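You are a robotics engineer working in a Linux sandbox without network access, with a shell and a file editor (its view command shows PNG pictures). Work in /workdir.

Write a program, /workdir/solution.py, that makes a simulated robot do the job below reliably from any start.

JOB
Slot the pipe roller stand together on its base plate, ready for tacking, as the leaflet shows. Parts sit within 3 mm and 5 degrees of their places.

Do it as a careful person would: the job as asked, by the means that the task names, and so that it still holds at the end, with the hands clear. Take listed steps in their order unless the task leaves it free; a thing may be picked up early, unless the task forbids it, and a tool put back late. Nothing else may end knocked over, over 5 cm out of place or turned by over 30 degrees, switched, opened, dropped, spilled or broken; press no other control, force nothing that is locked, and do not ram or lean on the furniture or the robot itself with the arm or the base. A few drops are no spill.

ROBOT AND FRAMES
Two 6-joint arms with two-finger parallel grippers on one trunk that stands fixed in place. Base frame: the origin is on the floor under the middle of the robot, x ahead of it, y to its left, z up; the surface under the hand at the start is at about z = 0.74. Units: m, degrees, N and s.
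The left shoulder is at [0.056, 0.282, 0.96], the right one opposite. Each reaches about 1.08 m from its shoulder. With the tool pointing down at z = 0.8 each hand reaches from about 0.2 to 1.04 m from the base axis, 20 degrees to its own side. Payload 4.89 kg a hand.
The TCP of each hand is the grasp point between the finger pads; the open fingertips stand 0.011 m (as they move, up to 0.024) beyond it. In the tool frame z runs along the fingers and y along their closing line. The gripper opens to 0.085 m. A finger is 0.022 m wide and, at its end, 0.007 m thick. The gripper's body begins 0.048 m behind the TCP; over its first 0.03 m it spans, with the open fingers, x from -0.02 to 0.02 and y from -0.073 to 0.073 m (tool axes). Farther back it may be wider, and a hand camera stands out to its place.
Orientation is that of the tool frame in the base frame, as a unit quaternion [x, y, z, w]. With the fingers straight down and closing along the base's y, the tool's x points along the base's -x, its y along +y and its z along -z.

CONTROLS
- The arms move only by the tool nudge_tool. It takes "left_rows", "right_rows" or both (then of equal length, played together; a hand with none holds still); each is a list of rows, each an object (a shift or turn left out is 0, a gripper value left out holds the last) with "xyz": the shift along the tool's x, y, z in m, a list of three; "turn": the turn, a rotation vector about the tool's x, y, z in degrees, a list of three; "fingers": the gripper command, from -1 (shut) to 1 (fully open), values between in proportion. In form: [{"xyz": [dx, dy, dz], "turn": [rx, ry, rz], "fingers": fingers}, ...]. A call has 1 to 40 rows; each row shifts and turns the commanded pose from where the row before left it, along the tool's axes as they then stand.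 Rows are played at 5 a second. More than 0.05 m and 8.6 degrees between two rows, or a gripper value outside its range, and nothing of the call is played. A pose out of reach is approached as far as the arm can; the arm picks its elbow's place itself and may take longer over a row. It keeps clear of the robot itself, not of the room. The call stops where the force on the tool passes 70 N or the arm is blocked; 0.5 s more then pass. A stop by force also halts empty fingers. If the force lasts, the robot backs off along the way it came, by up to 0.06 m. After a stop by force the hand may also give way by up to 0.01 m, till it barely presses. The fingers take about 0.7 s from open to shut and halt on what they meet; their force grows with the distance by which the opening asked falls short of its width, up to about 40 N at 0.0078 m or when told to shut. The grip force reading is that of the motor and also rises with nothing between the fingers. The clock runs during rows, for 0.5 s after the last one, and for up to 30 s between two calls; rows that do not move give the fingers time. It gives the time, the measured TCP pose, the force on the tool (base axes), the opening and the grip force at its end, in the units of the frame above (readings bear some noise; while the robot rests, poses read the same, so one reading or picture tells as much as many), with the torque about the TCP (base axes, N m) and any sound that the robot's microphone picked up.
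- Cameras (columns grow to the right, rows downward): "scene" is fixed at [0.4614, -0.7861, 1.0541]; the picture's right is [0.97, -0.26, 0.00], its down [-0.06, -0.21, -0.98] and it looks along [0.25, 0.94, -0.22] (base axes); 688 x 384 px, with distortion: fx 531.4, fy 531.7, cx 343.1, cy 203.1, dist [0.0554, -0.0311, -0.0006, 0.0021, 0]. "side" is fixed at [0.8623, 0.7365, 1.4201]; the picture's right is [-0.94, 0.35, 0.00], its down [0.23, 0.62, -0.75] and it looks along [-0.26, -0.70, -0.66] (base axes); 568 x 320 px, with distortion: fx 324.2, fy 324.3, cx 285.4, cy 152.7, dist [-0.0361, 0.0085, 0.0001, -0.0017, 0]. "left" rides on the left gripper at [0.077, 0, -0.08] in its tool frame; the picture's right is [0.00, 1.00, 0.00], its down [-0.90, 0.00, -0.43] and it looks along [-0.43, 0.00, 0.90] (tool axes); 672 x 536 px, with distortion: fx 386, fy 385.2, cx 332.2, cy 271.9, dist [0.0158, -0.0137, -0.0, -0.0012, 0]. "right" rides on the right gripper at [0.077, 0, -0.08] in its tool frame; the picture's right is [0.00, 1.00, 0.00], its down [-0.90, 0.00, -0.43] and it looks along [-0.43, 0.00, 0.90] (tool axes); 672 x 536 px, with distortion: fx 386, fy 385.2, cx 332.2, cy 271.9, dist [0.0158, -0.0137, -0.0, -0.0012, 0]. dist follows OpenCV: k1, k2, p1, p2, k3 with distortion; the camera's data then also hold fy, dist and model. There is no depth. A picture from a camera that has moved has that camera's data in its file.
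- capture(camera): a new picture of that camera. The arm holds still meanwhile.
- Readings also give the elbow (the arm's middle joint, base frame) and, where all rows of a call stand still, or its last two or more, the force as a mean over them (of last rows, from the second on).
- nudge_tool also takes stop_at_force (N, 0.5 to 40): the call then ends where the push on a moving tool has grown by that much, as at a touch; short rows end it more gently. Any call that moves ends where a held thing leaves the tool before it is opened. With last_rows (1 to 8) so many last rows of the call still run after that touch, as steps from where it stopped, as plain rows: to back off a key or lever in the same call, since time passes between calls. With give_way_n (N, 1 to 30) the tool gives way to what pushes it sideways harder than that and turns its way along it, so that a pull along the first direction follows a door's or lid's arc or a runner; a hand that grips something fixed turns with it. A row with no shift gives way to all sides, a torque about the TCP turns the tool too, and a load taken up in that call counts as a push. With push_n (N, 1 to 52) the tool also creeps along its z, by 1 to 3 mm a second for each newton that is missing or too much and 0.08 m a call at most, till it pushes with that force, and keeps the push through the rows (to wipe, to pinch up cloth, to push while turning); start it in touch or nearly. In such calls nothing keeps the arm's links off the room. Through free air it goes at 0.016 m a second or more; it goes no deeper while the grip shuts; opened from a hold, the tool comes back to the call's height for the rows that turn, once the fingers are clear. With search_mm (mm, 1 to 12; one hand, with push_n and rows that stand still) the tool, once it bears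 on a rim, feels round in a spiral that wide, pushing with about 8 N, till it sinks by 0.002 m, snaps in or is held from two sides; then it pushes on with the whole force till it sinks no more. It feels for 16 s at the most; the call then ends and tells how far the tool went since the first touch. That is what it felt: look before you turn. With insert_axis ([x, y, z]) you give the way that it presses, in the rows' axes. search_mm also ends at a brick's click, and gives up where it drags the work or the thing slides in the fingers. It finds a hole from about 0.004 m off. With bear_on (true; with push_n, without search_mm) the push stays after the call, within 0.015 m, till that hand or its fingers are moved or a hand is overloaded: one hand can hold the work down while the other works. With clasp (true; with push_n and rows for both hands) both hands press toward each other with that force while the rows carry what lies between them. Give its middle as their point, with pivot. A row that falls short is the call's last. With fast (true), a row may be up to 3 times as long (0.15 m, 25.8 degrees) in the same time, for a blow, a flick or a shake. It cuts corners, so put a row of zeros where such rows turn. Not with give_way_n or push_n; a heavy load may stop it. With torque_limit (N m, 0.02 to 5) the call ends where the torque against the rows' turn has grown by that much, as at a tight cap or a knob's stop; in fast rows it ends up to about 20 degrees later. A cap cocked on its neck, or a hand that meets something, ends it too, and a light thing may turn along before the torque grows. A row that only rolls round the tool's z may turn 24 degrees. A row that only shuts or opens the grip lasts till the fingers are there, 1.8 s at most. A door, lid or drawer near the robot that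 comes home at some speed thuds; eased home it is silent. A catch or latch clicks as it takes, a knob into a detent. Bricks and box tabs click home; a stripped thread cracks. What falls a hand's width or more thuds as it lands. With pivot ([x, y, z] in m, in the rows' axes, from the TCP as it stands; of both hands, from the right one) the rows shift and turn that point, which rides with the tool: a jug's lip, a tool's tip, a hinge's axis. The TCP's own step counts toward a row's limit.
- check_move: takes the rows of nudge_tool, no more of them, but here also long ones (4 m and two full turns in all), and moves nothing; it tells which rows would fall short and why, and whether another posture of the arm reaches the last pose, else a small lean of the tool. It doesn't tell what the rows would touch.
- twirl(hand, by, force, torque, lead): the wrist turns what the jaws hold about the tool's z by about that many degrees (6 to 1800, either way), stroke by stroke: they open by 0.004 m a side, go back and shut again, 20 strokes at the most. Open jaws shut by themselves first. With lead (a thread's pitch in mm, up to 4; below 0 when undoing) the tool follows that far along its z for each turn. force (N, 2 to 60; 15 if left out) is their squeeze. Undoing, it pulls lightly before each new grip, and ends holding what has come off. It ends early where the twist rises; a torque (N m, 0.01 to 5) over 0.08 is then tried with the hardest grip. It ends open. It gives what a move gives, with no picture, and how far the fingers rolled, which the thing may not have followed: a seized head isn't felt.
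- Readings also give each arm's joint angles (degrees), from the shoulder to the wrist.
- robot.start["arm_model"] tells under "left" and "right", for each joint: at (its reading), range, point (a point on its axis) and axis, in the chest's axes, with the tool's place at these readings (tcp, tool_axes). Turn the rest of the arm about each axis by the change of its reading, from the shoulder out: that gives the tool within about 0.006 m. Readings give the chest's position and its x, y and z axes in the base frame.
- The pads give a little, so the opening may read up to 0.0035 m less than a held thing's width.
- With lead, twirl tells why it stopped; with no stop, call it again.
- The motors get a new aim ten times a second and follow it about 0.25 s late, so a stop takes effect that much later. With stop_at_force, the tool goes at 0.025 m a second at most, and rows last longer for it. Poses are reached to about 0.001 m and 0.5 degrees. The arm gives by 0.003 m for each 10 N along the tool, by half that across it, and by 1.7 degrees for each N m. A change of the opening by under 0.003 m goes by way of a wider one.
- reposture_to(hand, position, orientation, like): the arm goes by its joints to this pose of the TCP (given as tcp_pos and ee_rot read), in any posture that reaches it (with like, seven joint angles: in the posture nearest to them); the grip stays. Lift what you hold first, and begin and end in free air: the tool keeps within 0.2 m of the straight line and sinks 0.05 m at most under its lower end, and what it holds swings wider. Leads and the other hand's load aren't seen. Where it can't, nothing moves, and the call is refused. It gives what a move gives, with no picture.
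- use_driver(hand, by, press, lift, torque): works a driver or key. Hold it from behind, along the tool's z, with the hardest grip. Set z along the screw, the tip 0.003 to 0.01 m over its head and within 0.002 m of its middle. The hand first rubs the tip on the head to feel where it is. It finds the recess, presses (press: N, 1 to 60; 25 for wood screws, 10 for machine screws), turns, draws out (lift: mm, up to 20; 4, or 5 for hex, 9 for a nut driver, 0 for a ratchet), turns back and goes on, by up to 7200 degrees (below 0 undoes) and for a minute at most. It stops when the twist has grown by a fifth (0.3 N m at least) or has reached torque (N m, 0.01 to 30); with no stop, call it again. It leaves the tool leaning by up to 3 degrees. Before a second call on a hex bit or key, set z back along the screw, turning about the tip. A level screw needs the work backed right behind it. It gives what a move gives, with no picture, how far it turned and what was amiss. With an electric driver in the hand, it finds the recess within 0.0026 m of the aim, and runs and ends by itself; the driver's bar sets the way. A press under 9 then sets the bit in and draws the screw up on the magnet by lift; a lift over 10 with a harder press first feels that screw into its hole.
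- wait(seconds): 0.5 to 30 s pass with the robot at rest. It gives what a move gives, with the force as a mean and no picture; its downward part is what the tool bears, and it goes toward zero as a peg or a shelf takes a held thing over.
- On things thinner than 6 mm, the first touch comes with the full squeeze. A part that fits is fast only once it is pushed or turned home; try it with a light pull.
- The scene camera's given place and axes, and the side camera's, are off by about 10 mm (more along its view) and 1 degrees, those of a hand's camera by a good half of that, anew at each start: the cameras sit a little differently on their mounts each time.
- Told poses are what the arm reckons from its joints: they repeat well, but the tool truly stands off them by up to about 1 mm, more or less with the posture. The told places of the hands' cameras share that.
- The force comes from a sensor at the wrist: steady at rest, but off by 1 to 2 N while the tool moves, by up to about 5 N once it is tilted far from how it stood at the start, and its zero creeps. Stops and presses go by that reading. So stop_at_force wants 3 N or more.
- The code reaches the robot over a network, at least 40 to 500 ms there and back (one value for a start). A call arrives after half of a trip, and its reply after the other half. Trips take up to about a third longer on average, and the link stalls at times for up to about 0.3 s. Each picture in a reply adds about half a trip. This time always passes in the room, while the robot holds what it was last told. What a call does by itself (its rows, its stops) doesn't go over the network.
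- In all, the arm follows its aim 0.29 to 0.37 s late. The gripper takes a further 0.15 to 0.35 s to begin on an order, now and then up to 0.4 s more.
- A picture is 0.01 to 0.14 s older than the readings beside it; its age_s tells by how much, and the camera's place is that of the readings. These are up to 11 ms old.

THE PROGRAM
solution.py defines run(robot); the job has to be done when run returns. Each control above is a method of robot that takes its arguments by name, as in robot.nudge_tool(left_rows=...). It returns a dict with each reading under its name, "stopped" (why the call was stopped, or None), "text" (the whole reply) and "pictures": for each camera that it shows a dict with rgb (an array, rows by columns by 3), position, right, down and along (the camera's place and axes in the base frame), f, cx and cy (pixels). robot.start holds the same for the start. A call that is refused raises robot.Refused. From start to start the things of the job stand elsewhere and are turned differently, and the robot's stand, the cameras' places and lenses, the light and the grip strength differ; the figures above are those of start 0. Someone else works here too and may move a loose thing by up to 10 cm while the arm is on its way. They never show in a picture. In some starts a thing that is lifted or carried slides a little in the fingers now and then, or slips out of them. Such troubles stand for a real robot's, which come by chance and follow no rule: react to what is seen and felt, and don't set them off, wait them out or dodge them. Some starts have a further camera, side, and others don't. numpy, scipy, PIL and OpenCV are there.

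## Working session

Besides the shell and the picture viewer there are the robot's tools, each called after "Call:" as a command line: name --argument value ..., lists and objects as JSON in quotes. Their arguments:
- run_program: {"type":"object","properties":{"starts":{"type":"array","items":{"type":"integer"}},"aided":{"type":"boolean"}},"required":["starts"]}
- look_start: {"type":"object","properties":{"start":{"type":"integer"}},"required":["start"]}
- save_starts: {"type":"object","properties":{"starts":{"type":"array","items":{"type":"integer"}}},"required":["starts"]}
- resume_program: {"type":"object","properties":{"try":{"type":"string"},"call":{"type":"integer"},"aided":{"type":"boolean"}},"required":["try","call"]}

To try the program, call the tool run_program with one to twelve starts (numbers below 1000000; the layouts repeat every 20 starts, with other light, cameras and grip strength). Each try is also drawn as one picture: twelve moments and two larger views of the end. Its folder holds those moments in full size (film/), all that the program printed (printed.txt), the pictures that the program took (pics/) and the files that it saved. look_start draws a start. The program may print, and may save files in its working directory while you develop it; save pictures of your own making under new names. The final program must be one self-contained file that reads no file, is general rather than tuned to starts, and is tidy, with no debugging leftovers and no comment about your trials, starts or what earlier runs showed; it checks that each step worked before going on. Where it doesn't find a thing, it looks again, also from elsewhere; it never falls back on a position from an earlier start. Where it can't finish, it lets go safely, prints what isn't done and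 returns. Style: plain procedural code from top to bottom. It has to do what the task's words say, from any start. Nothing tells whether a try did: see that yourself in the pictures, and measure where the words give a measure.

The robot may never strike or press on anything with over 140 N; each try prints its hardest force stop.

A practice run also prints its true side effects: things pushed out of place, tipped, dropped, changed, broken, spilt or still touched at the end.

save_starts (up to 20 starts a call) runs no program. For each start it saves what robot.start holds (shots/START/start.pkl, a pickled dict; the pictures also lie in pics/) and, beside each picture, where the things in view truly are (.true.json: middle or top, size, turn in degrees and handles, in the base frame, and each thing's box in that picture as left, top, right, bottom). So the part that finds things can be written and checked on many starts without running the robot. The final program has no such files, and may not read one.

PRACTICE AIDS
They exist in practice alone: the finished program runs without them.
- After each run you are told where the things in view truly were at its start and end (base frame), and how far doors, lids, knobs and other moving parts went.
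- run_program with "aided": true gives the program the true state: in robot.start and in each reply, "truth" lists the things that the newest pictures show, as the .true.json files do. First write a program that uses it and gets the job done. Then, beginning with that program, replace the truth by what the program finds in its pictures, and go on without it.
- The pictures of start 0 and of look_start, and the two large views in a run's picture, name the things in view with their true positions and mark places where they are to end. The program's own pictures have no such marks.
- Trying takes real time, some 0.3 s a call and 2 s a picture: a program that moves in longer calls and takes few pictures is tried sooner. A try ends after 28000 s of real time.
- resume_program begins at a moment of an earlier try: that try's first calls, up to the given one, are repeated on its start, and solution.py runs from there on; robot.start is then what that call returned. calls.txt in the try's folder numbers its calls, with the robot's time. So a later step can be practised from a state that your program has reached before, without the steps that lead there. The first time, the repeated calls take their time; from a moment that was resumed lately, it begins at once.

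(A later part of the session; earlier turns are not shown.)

View /tmp/chk/e.png

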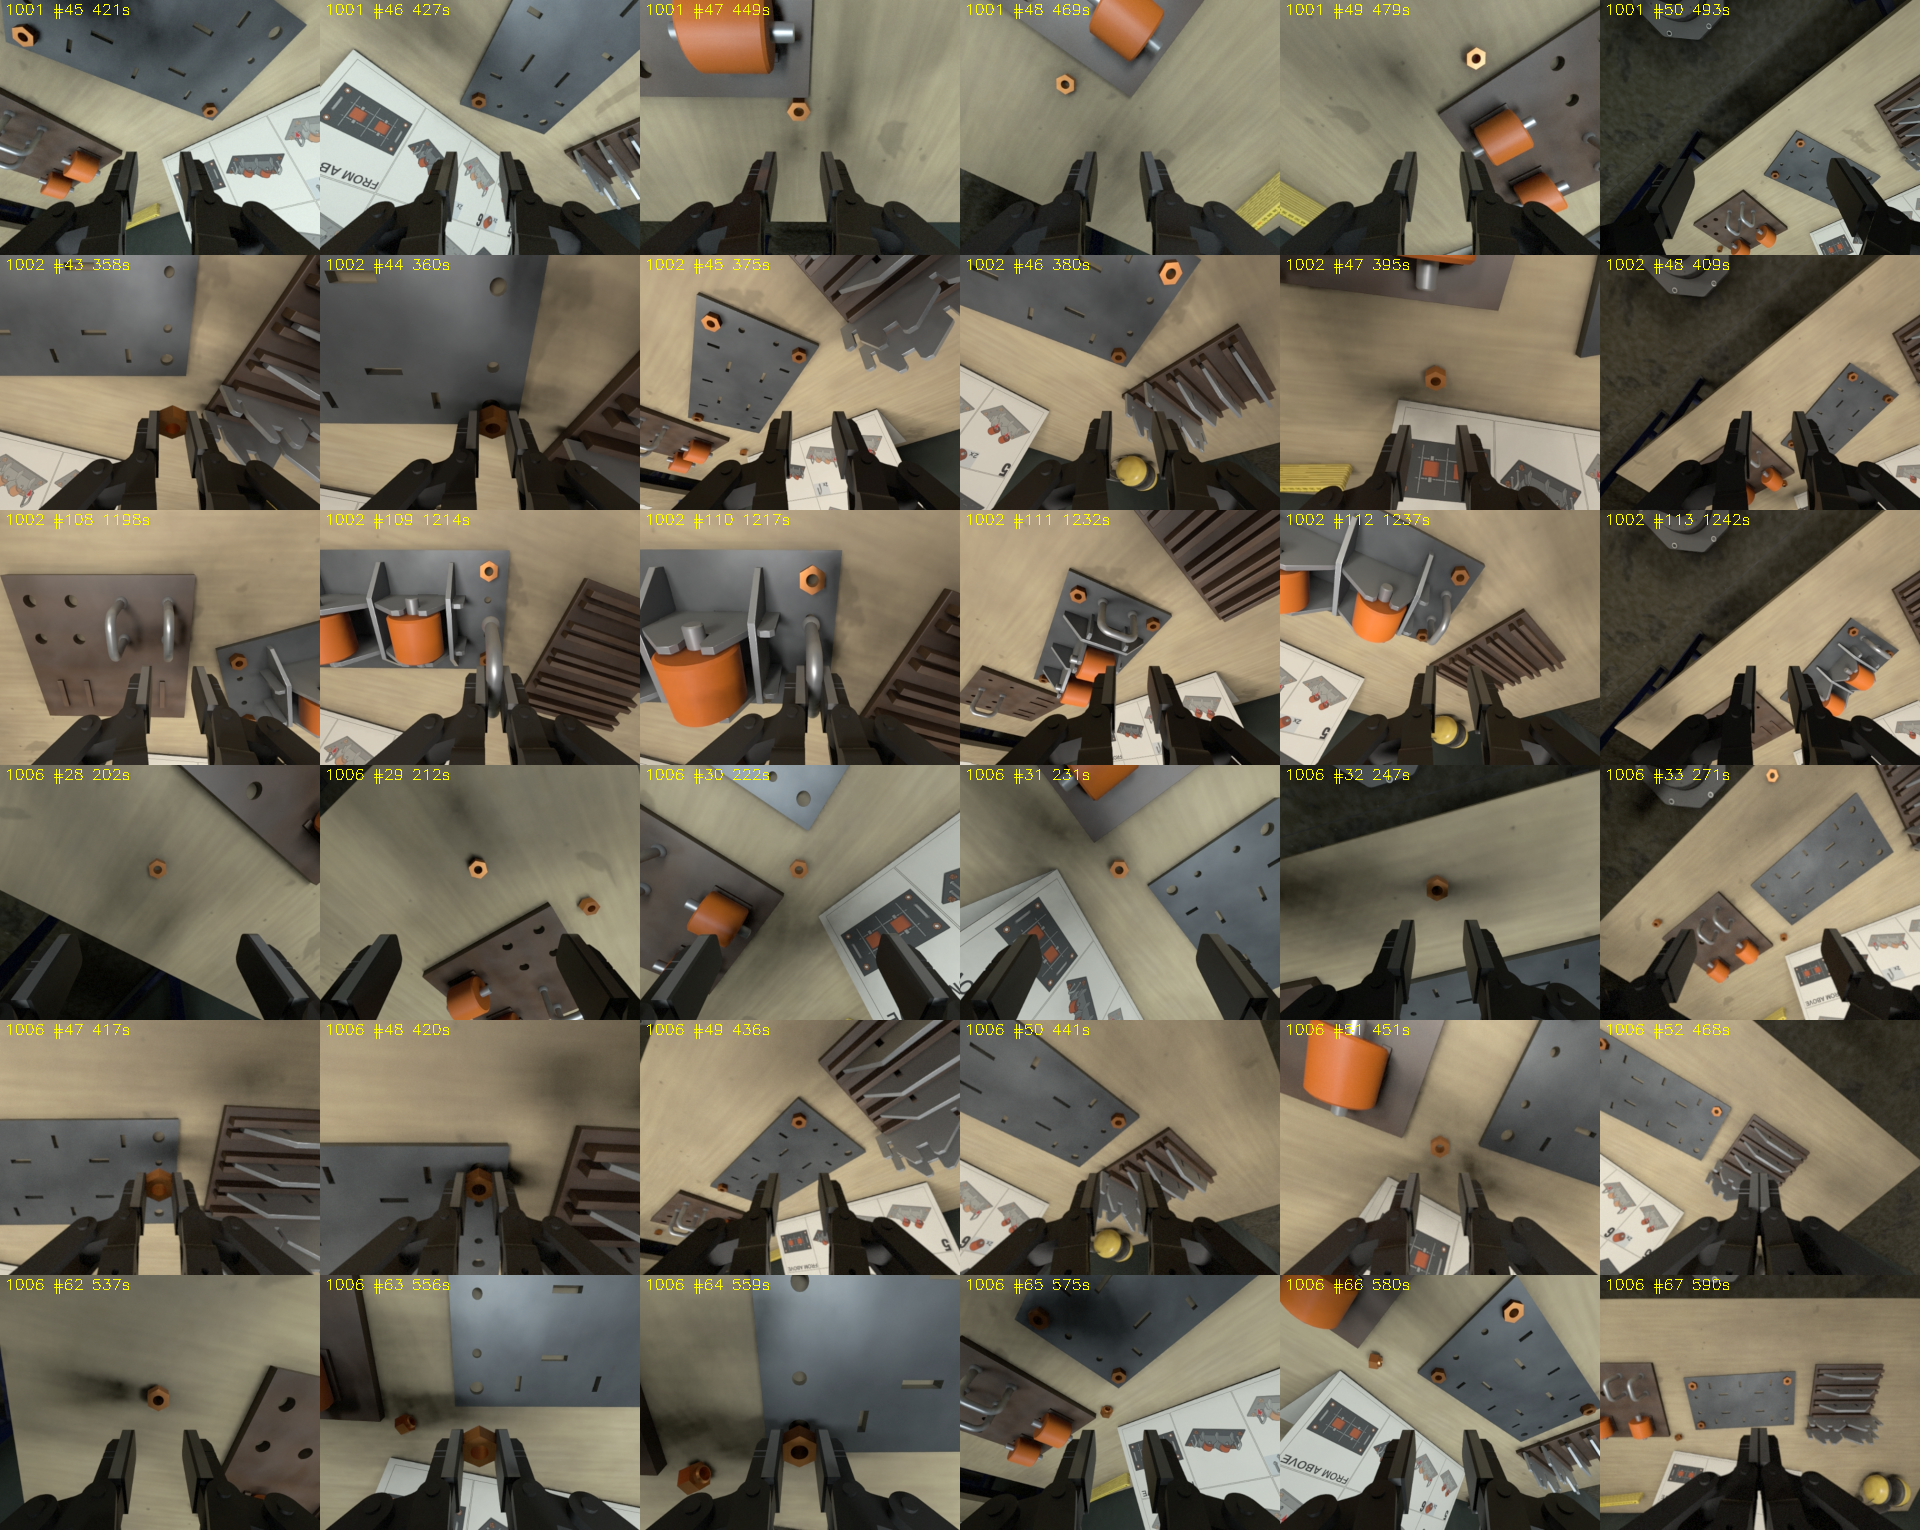

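View /tmp/chk/f.png

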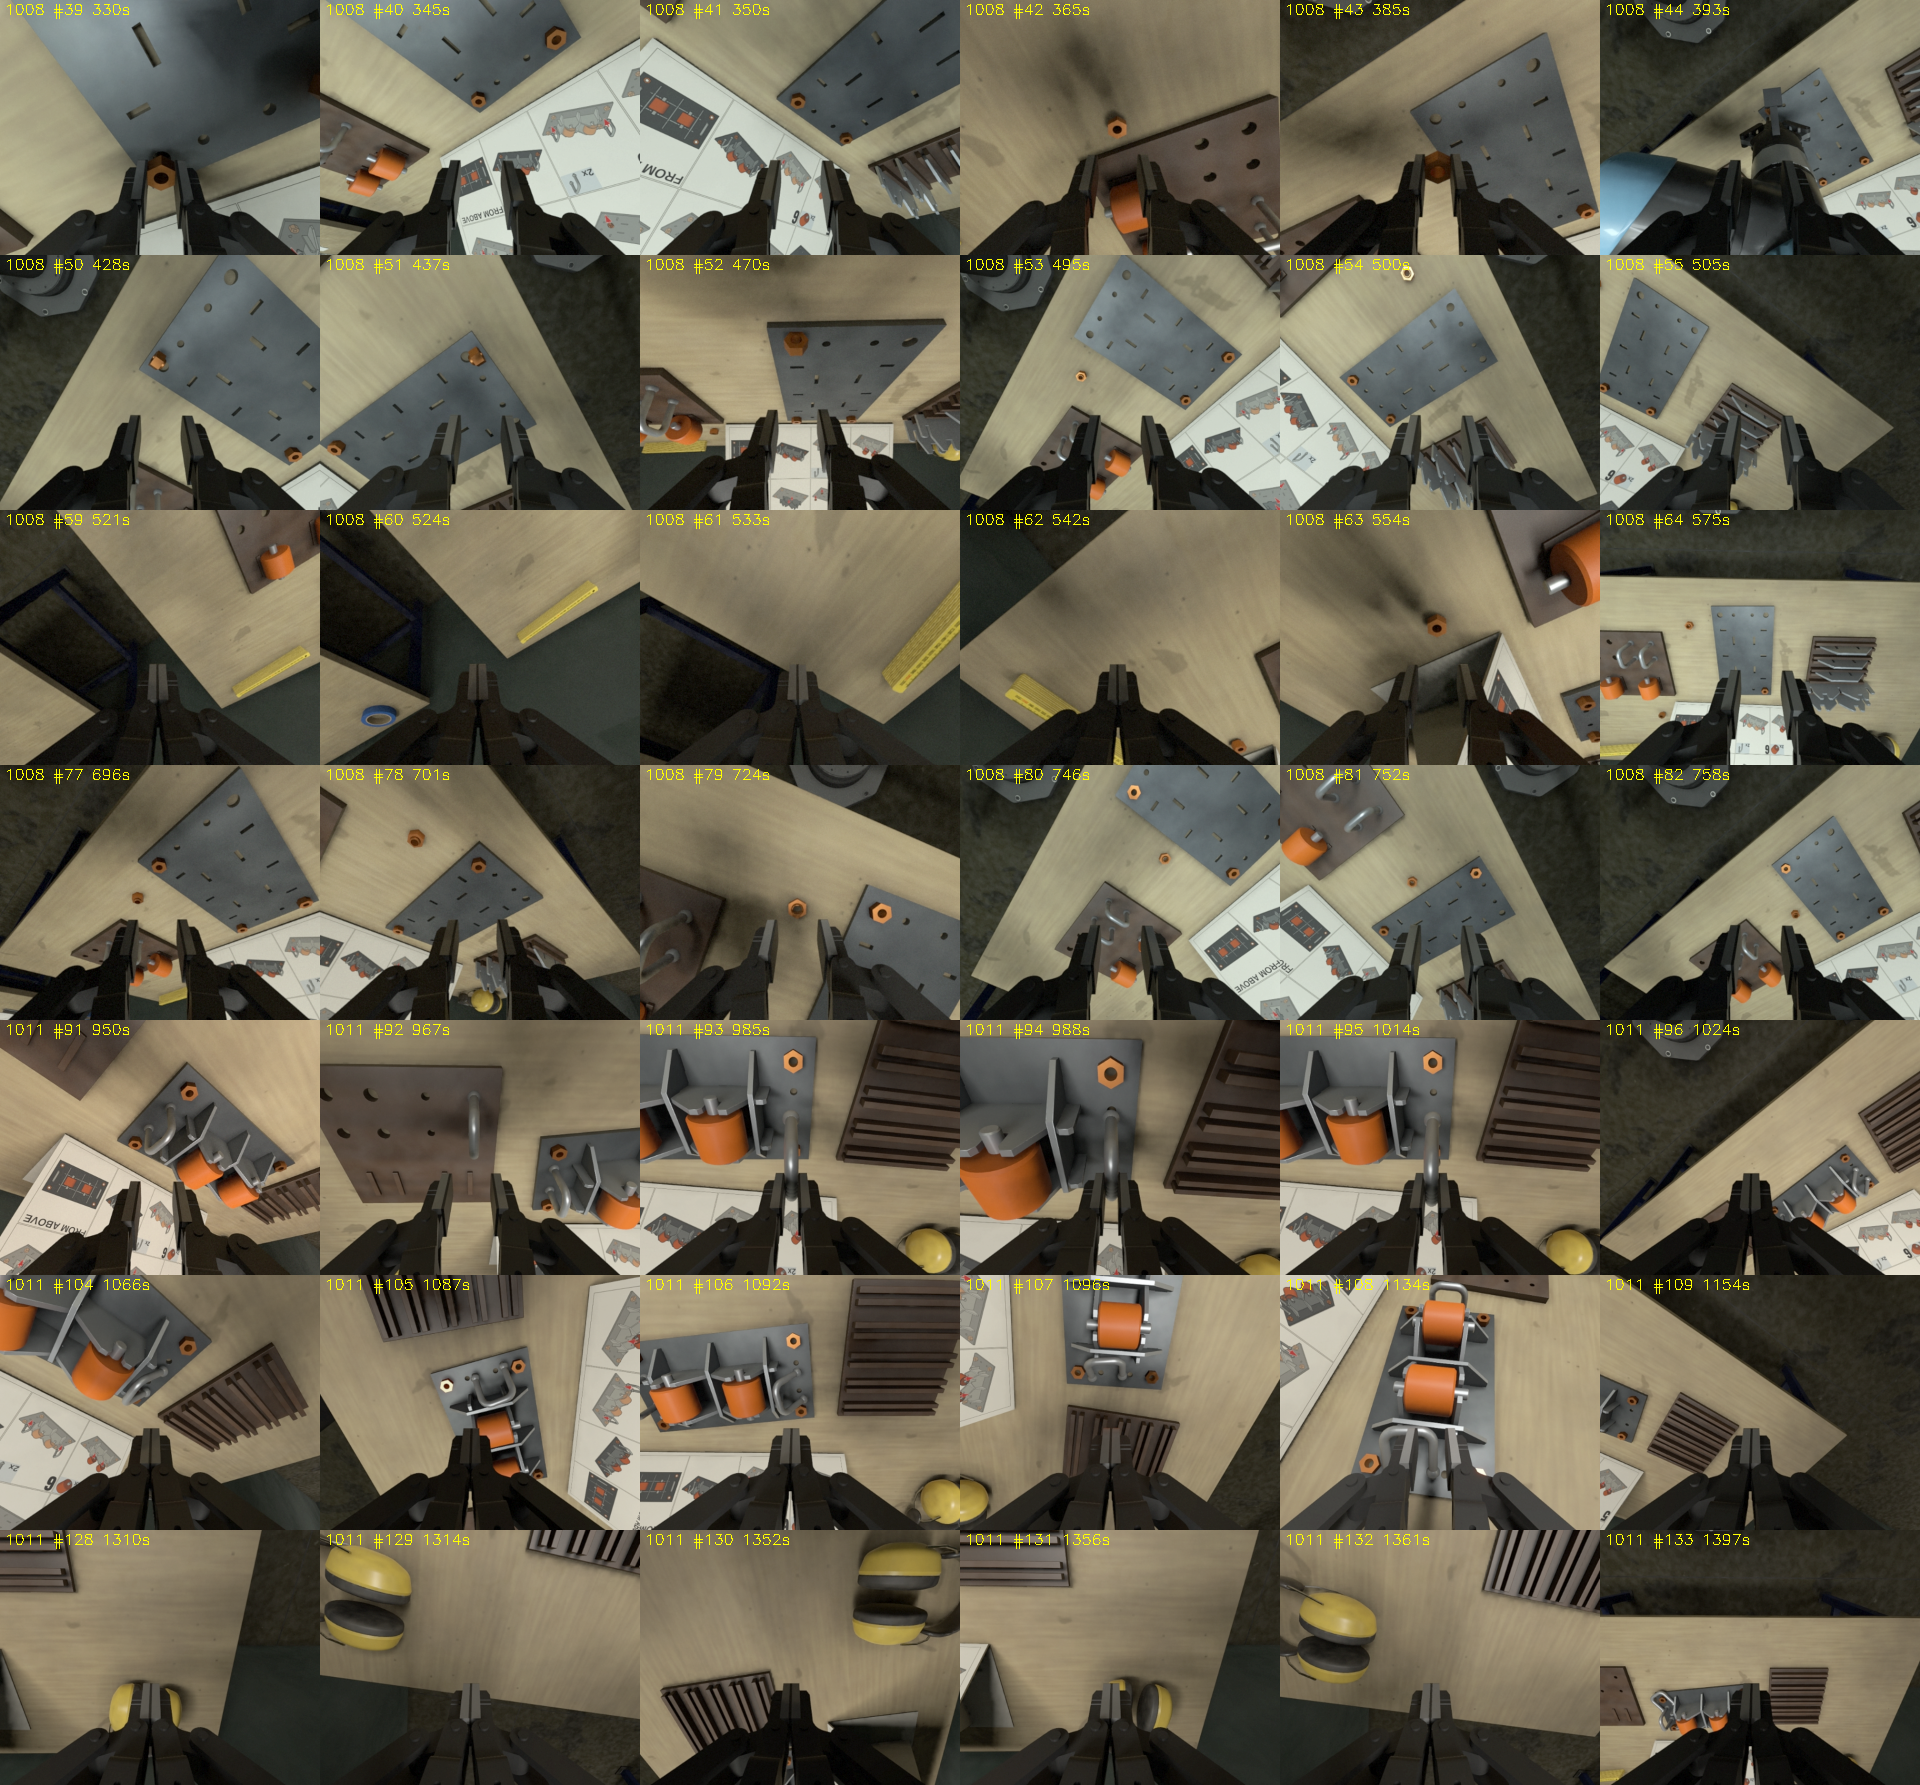

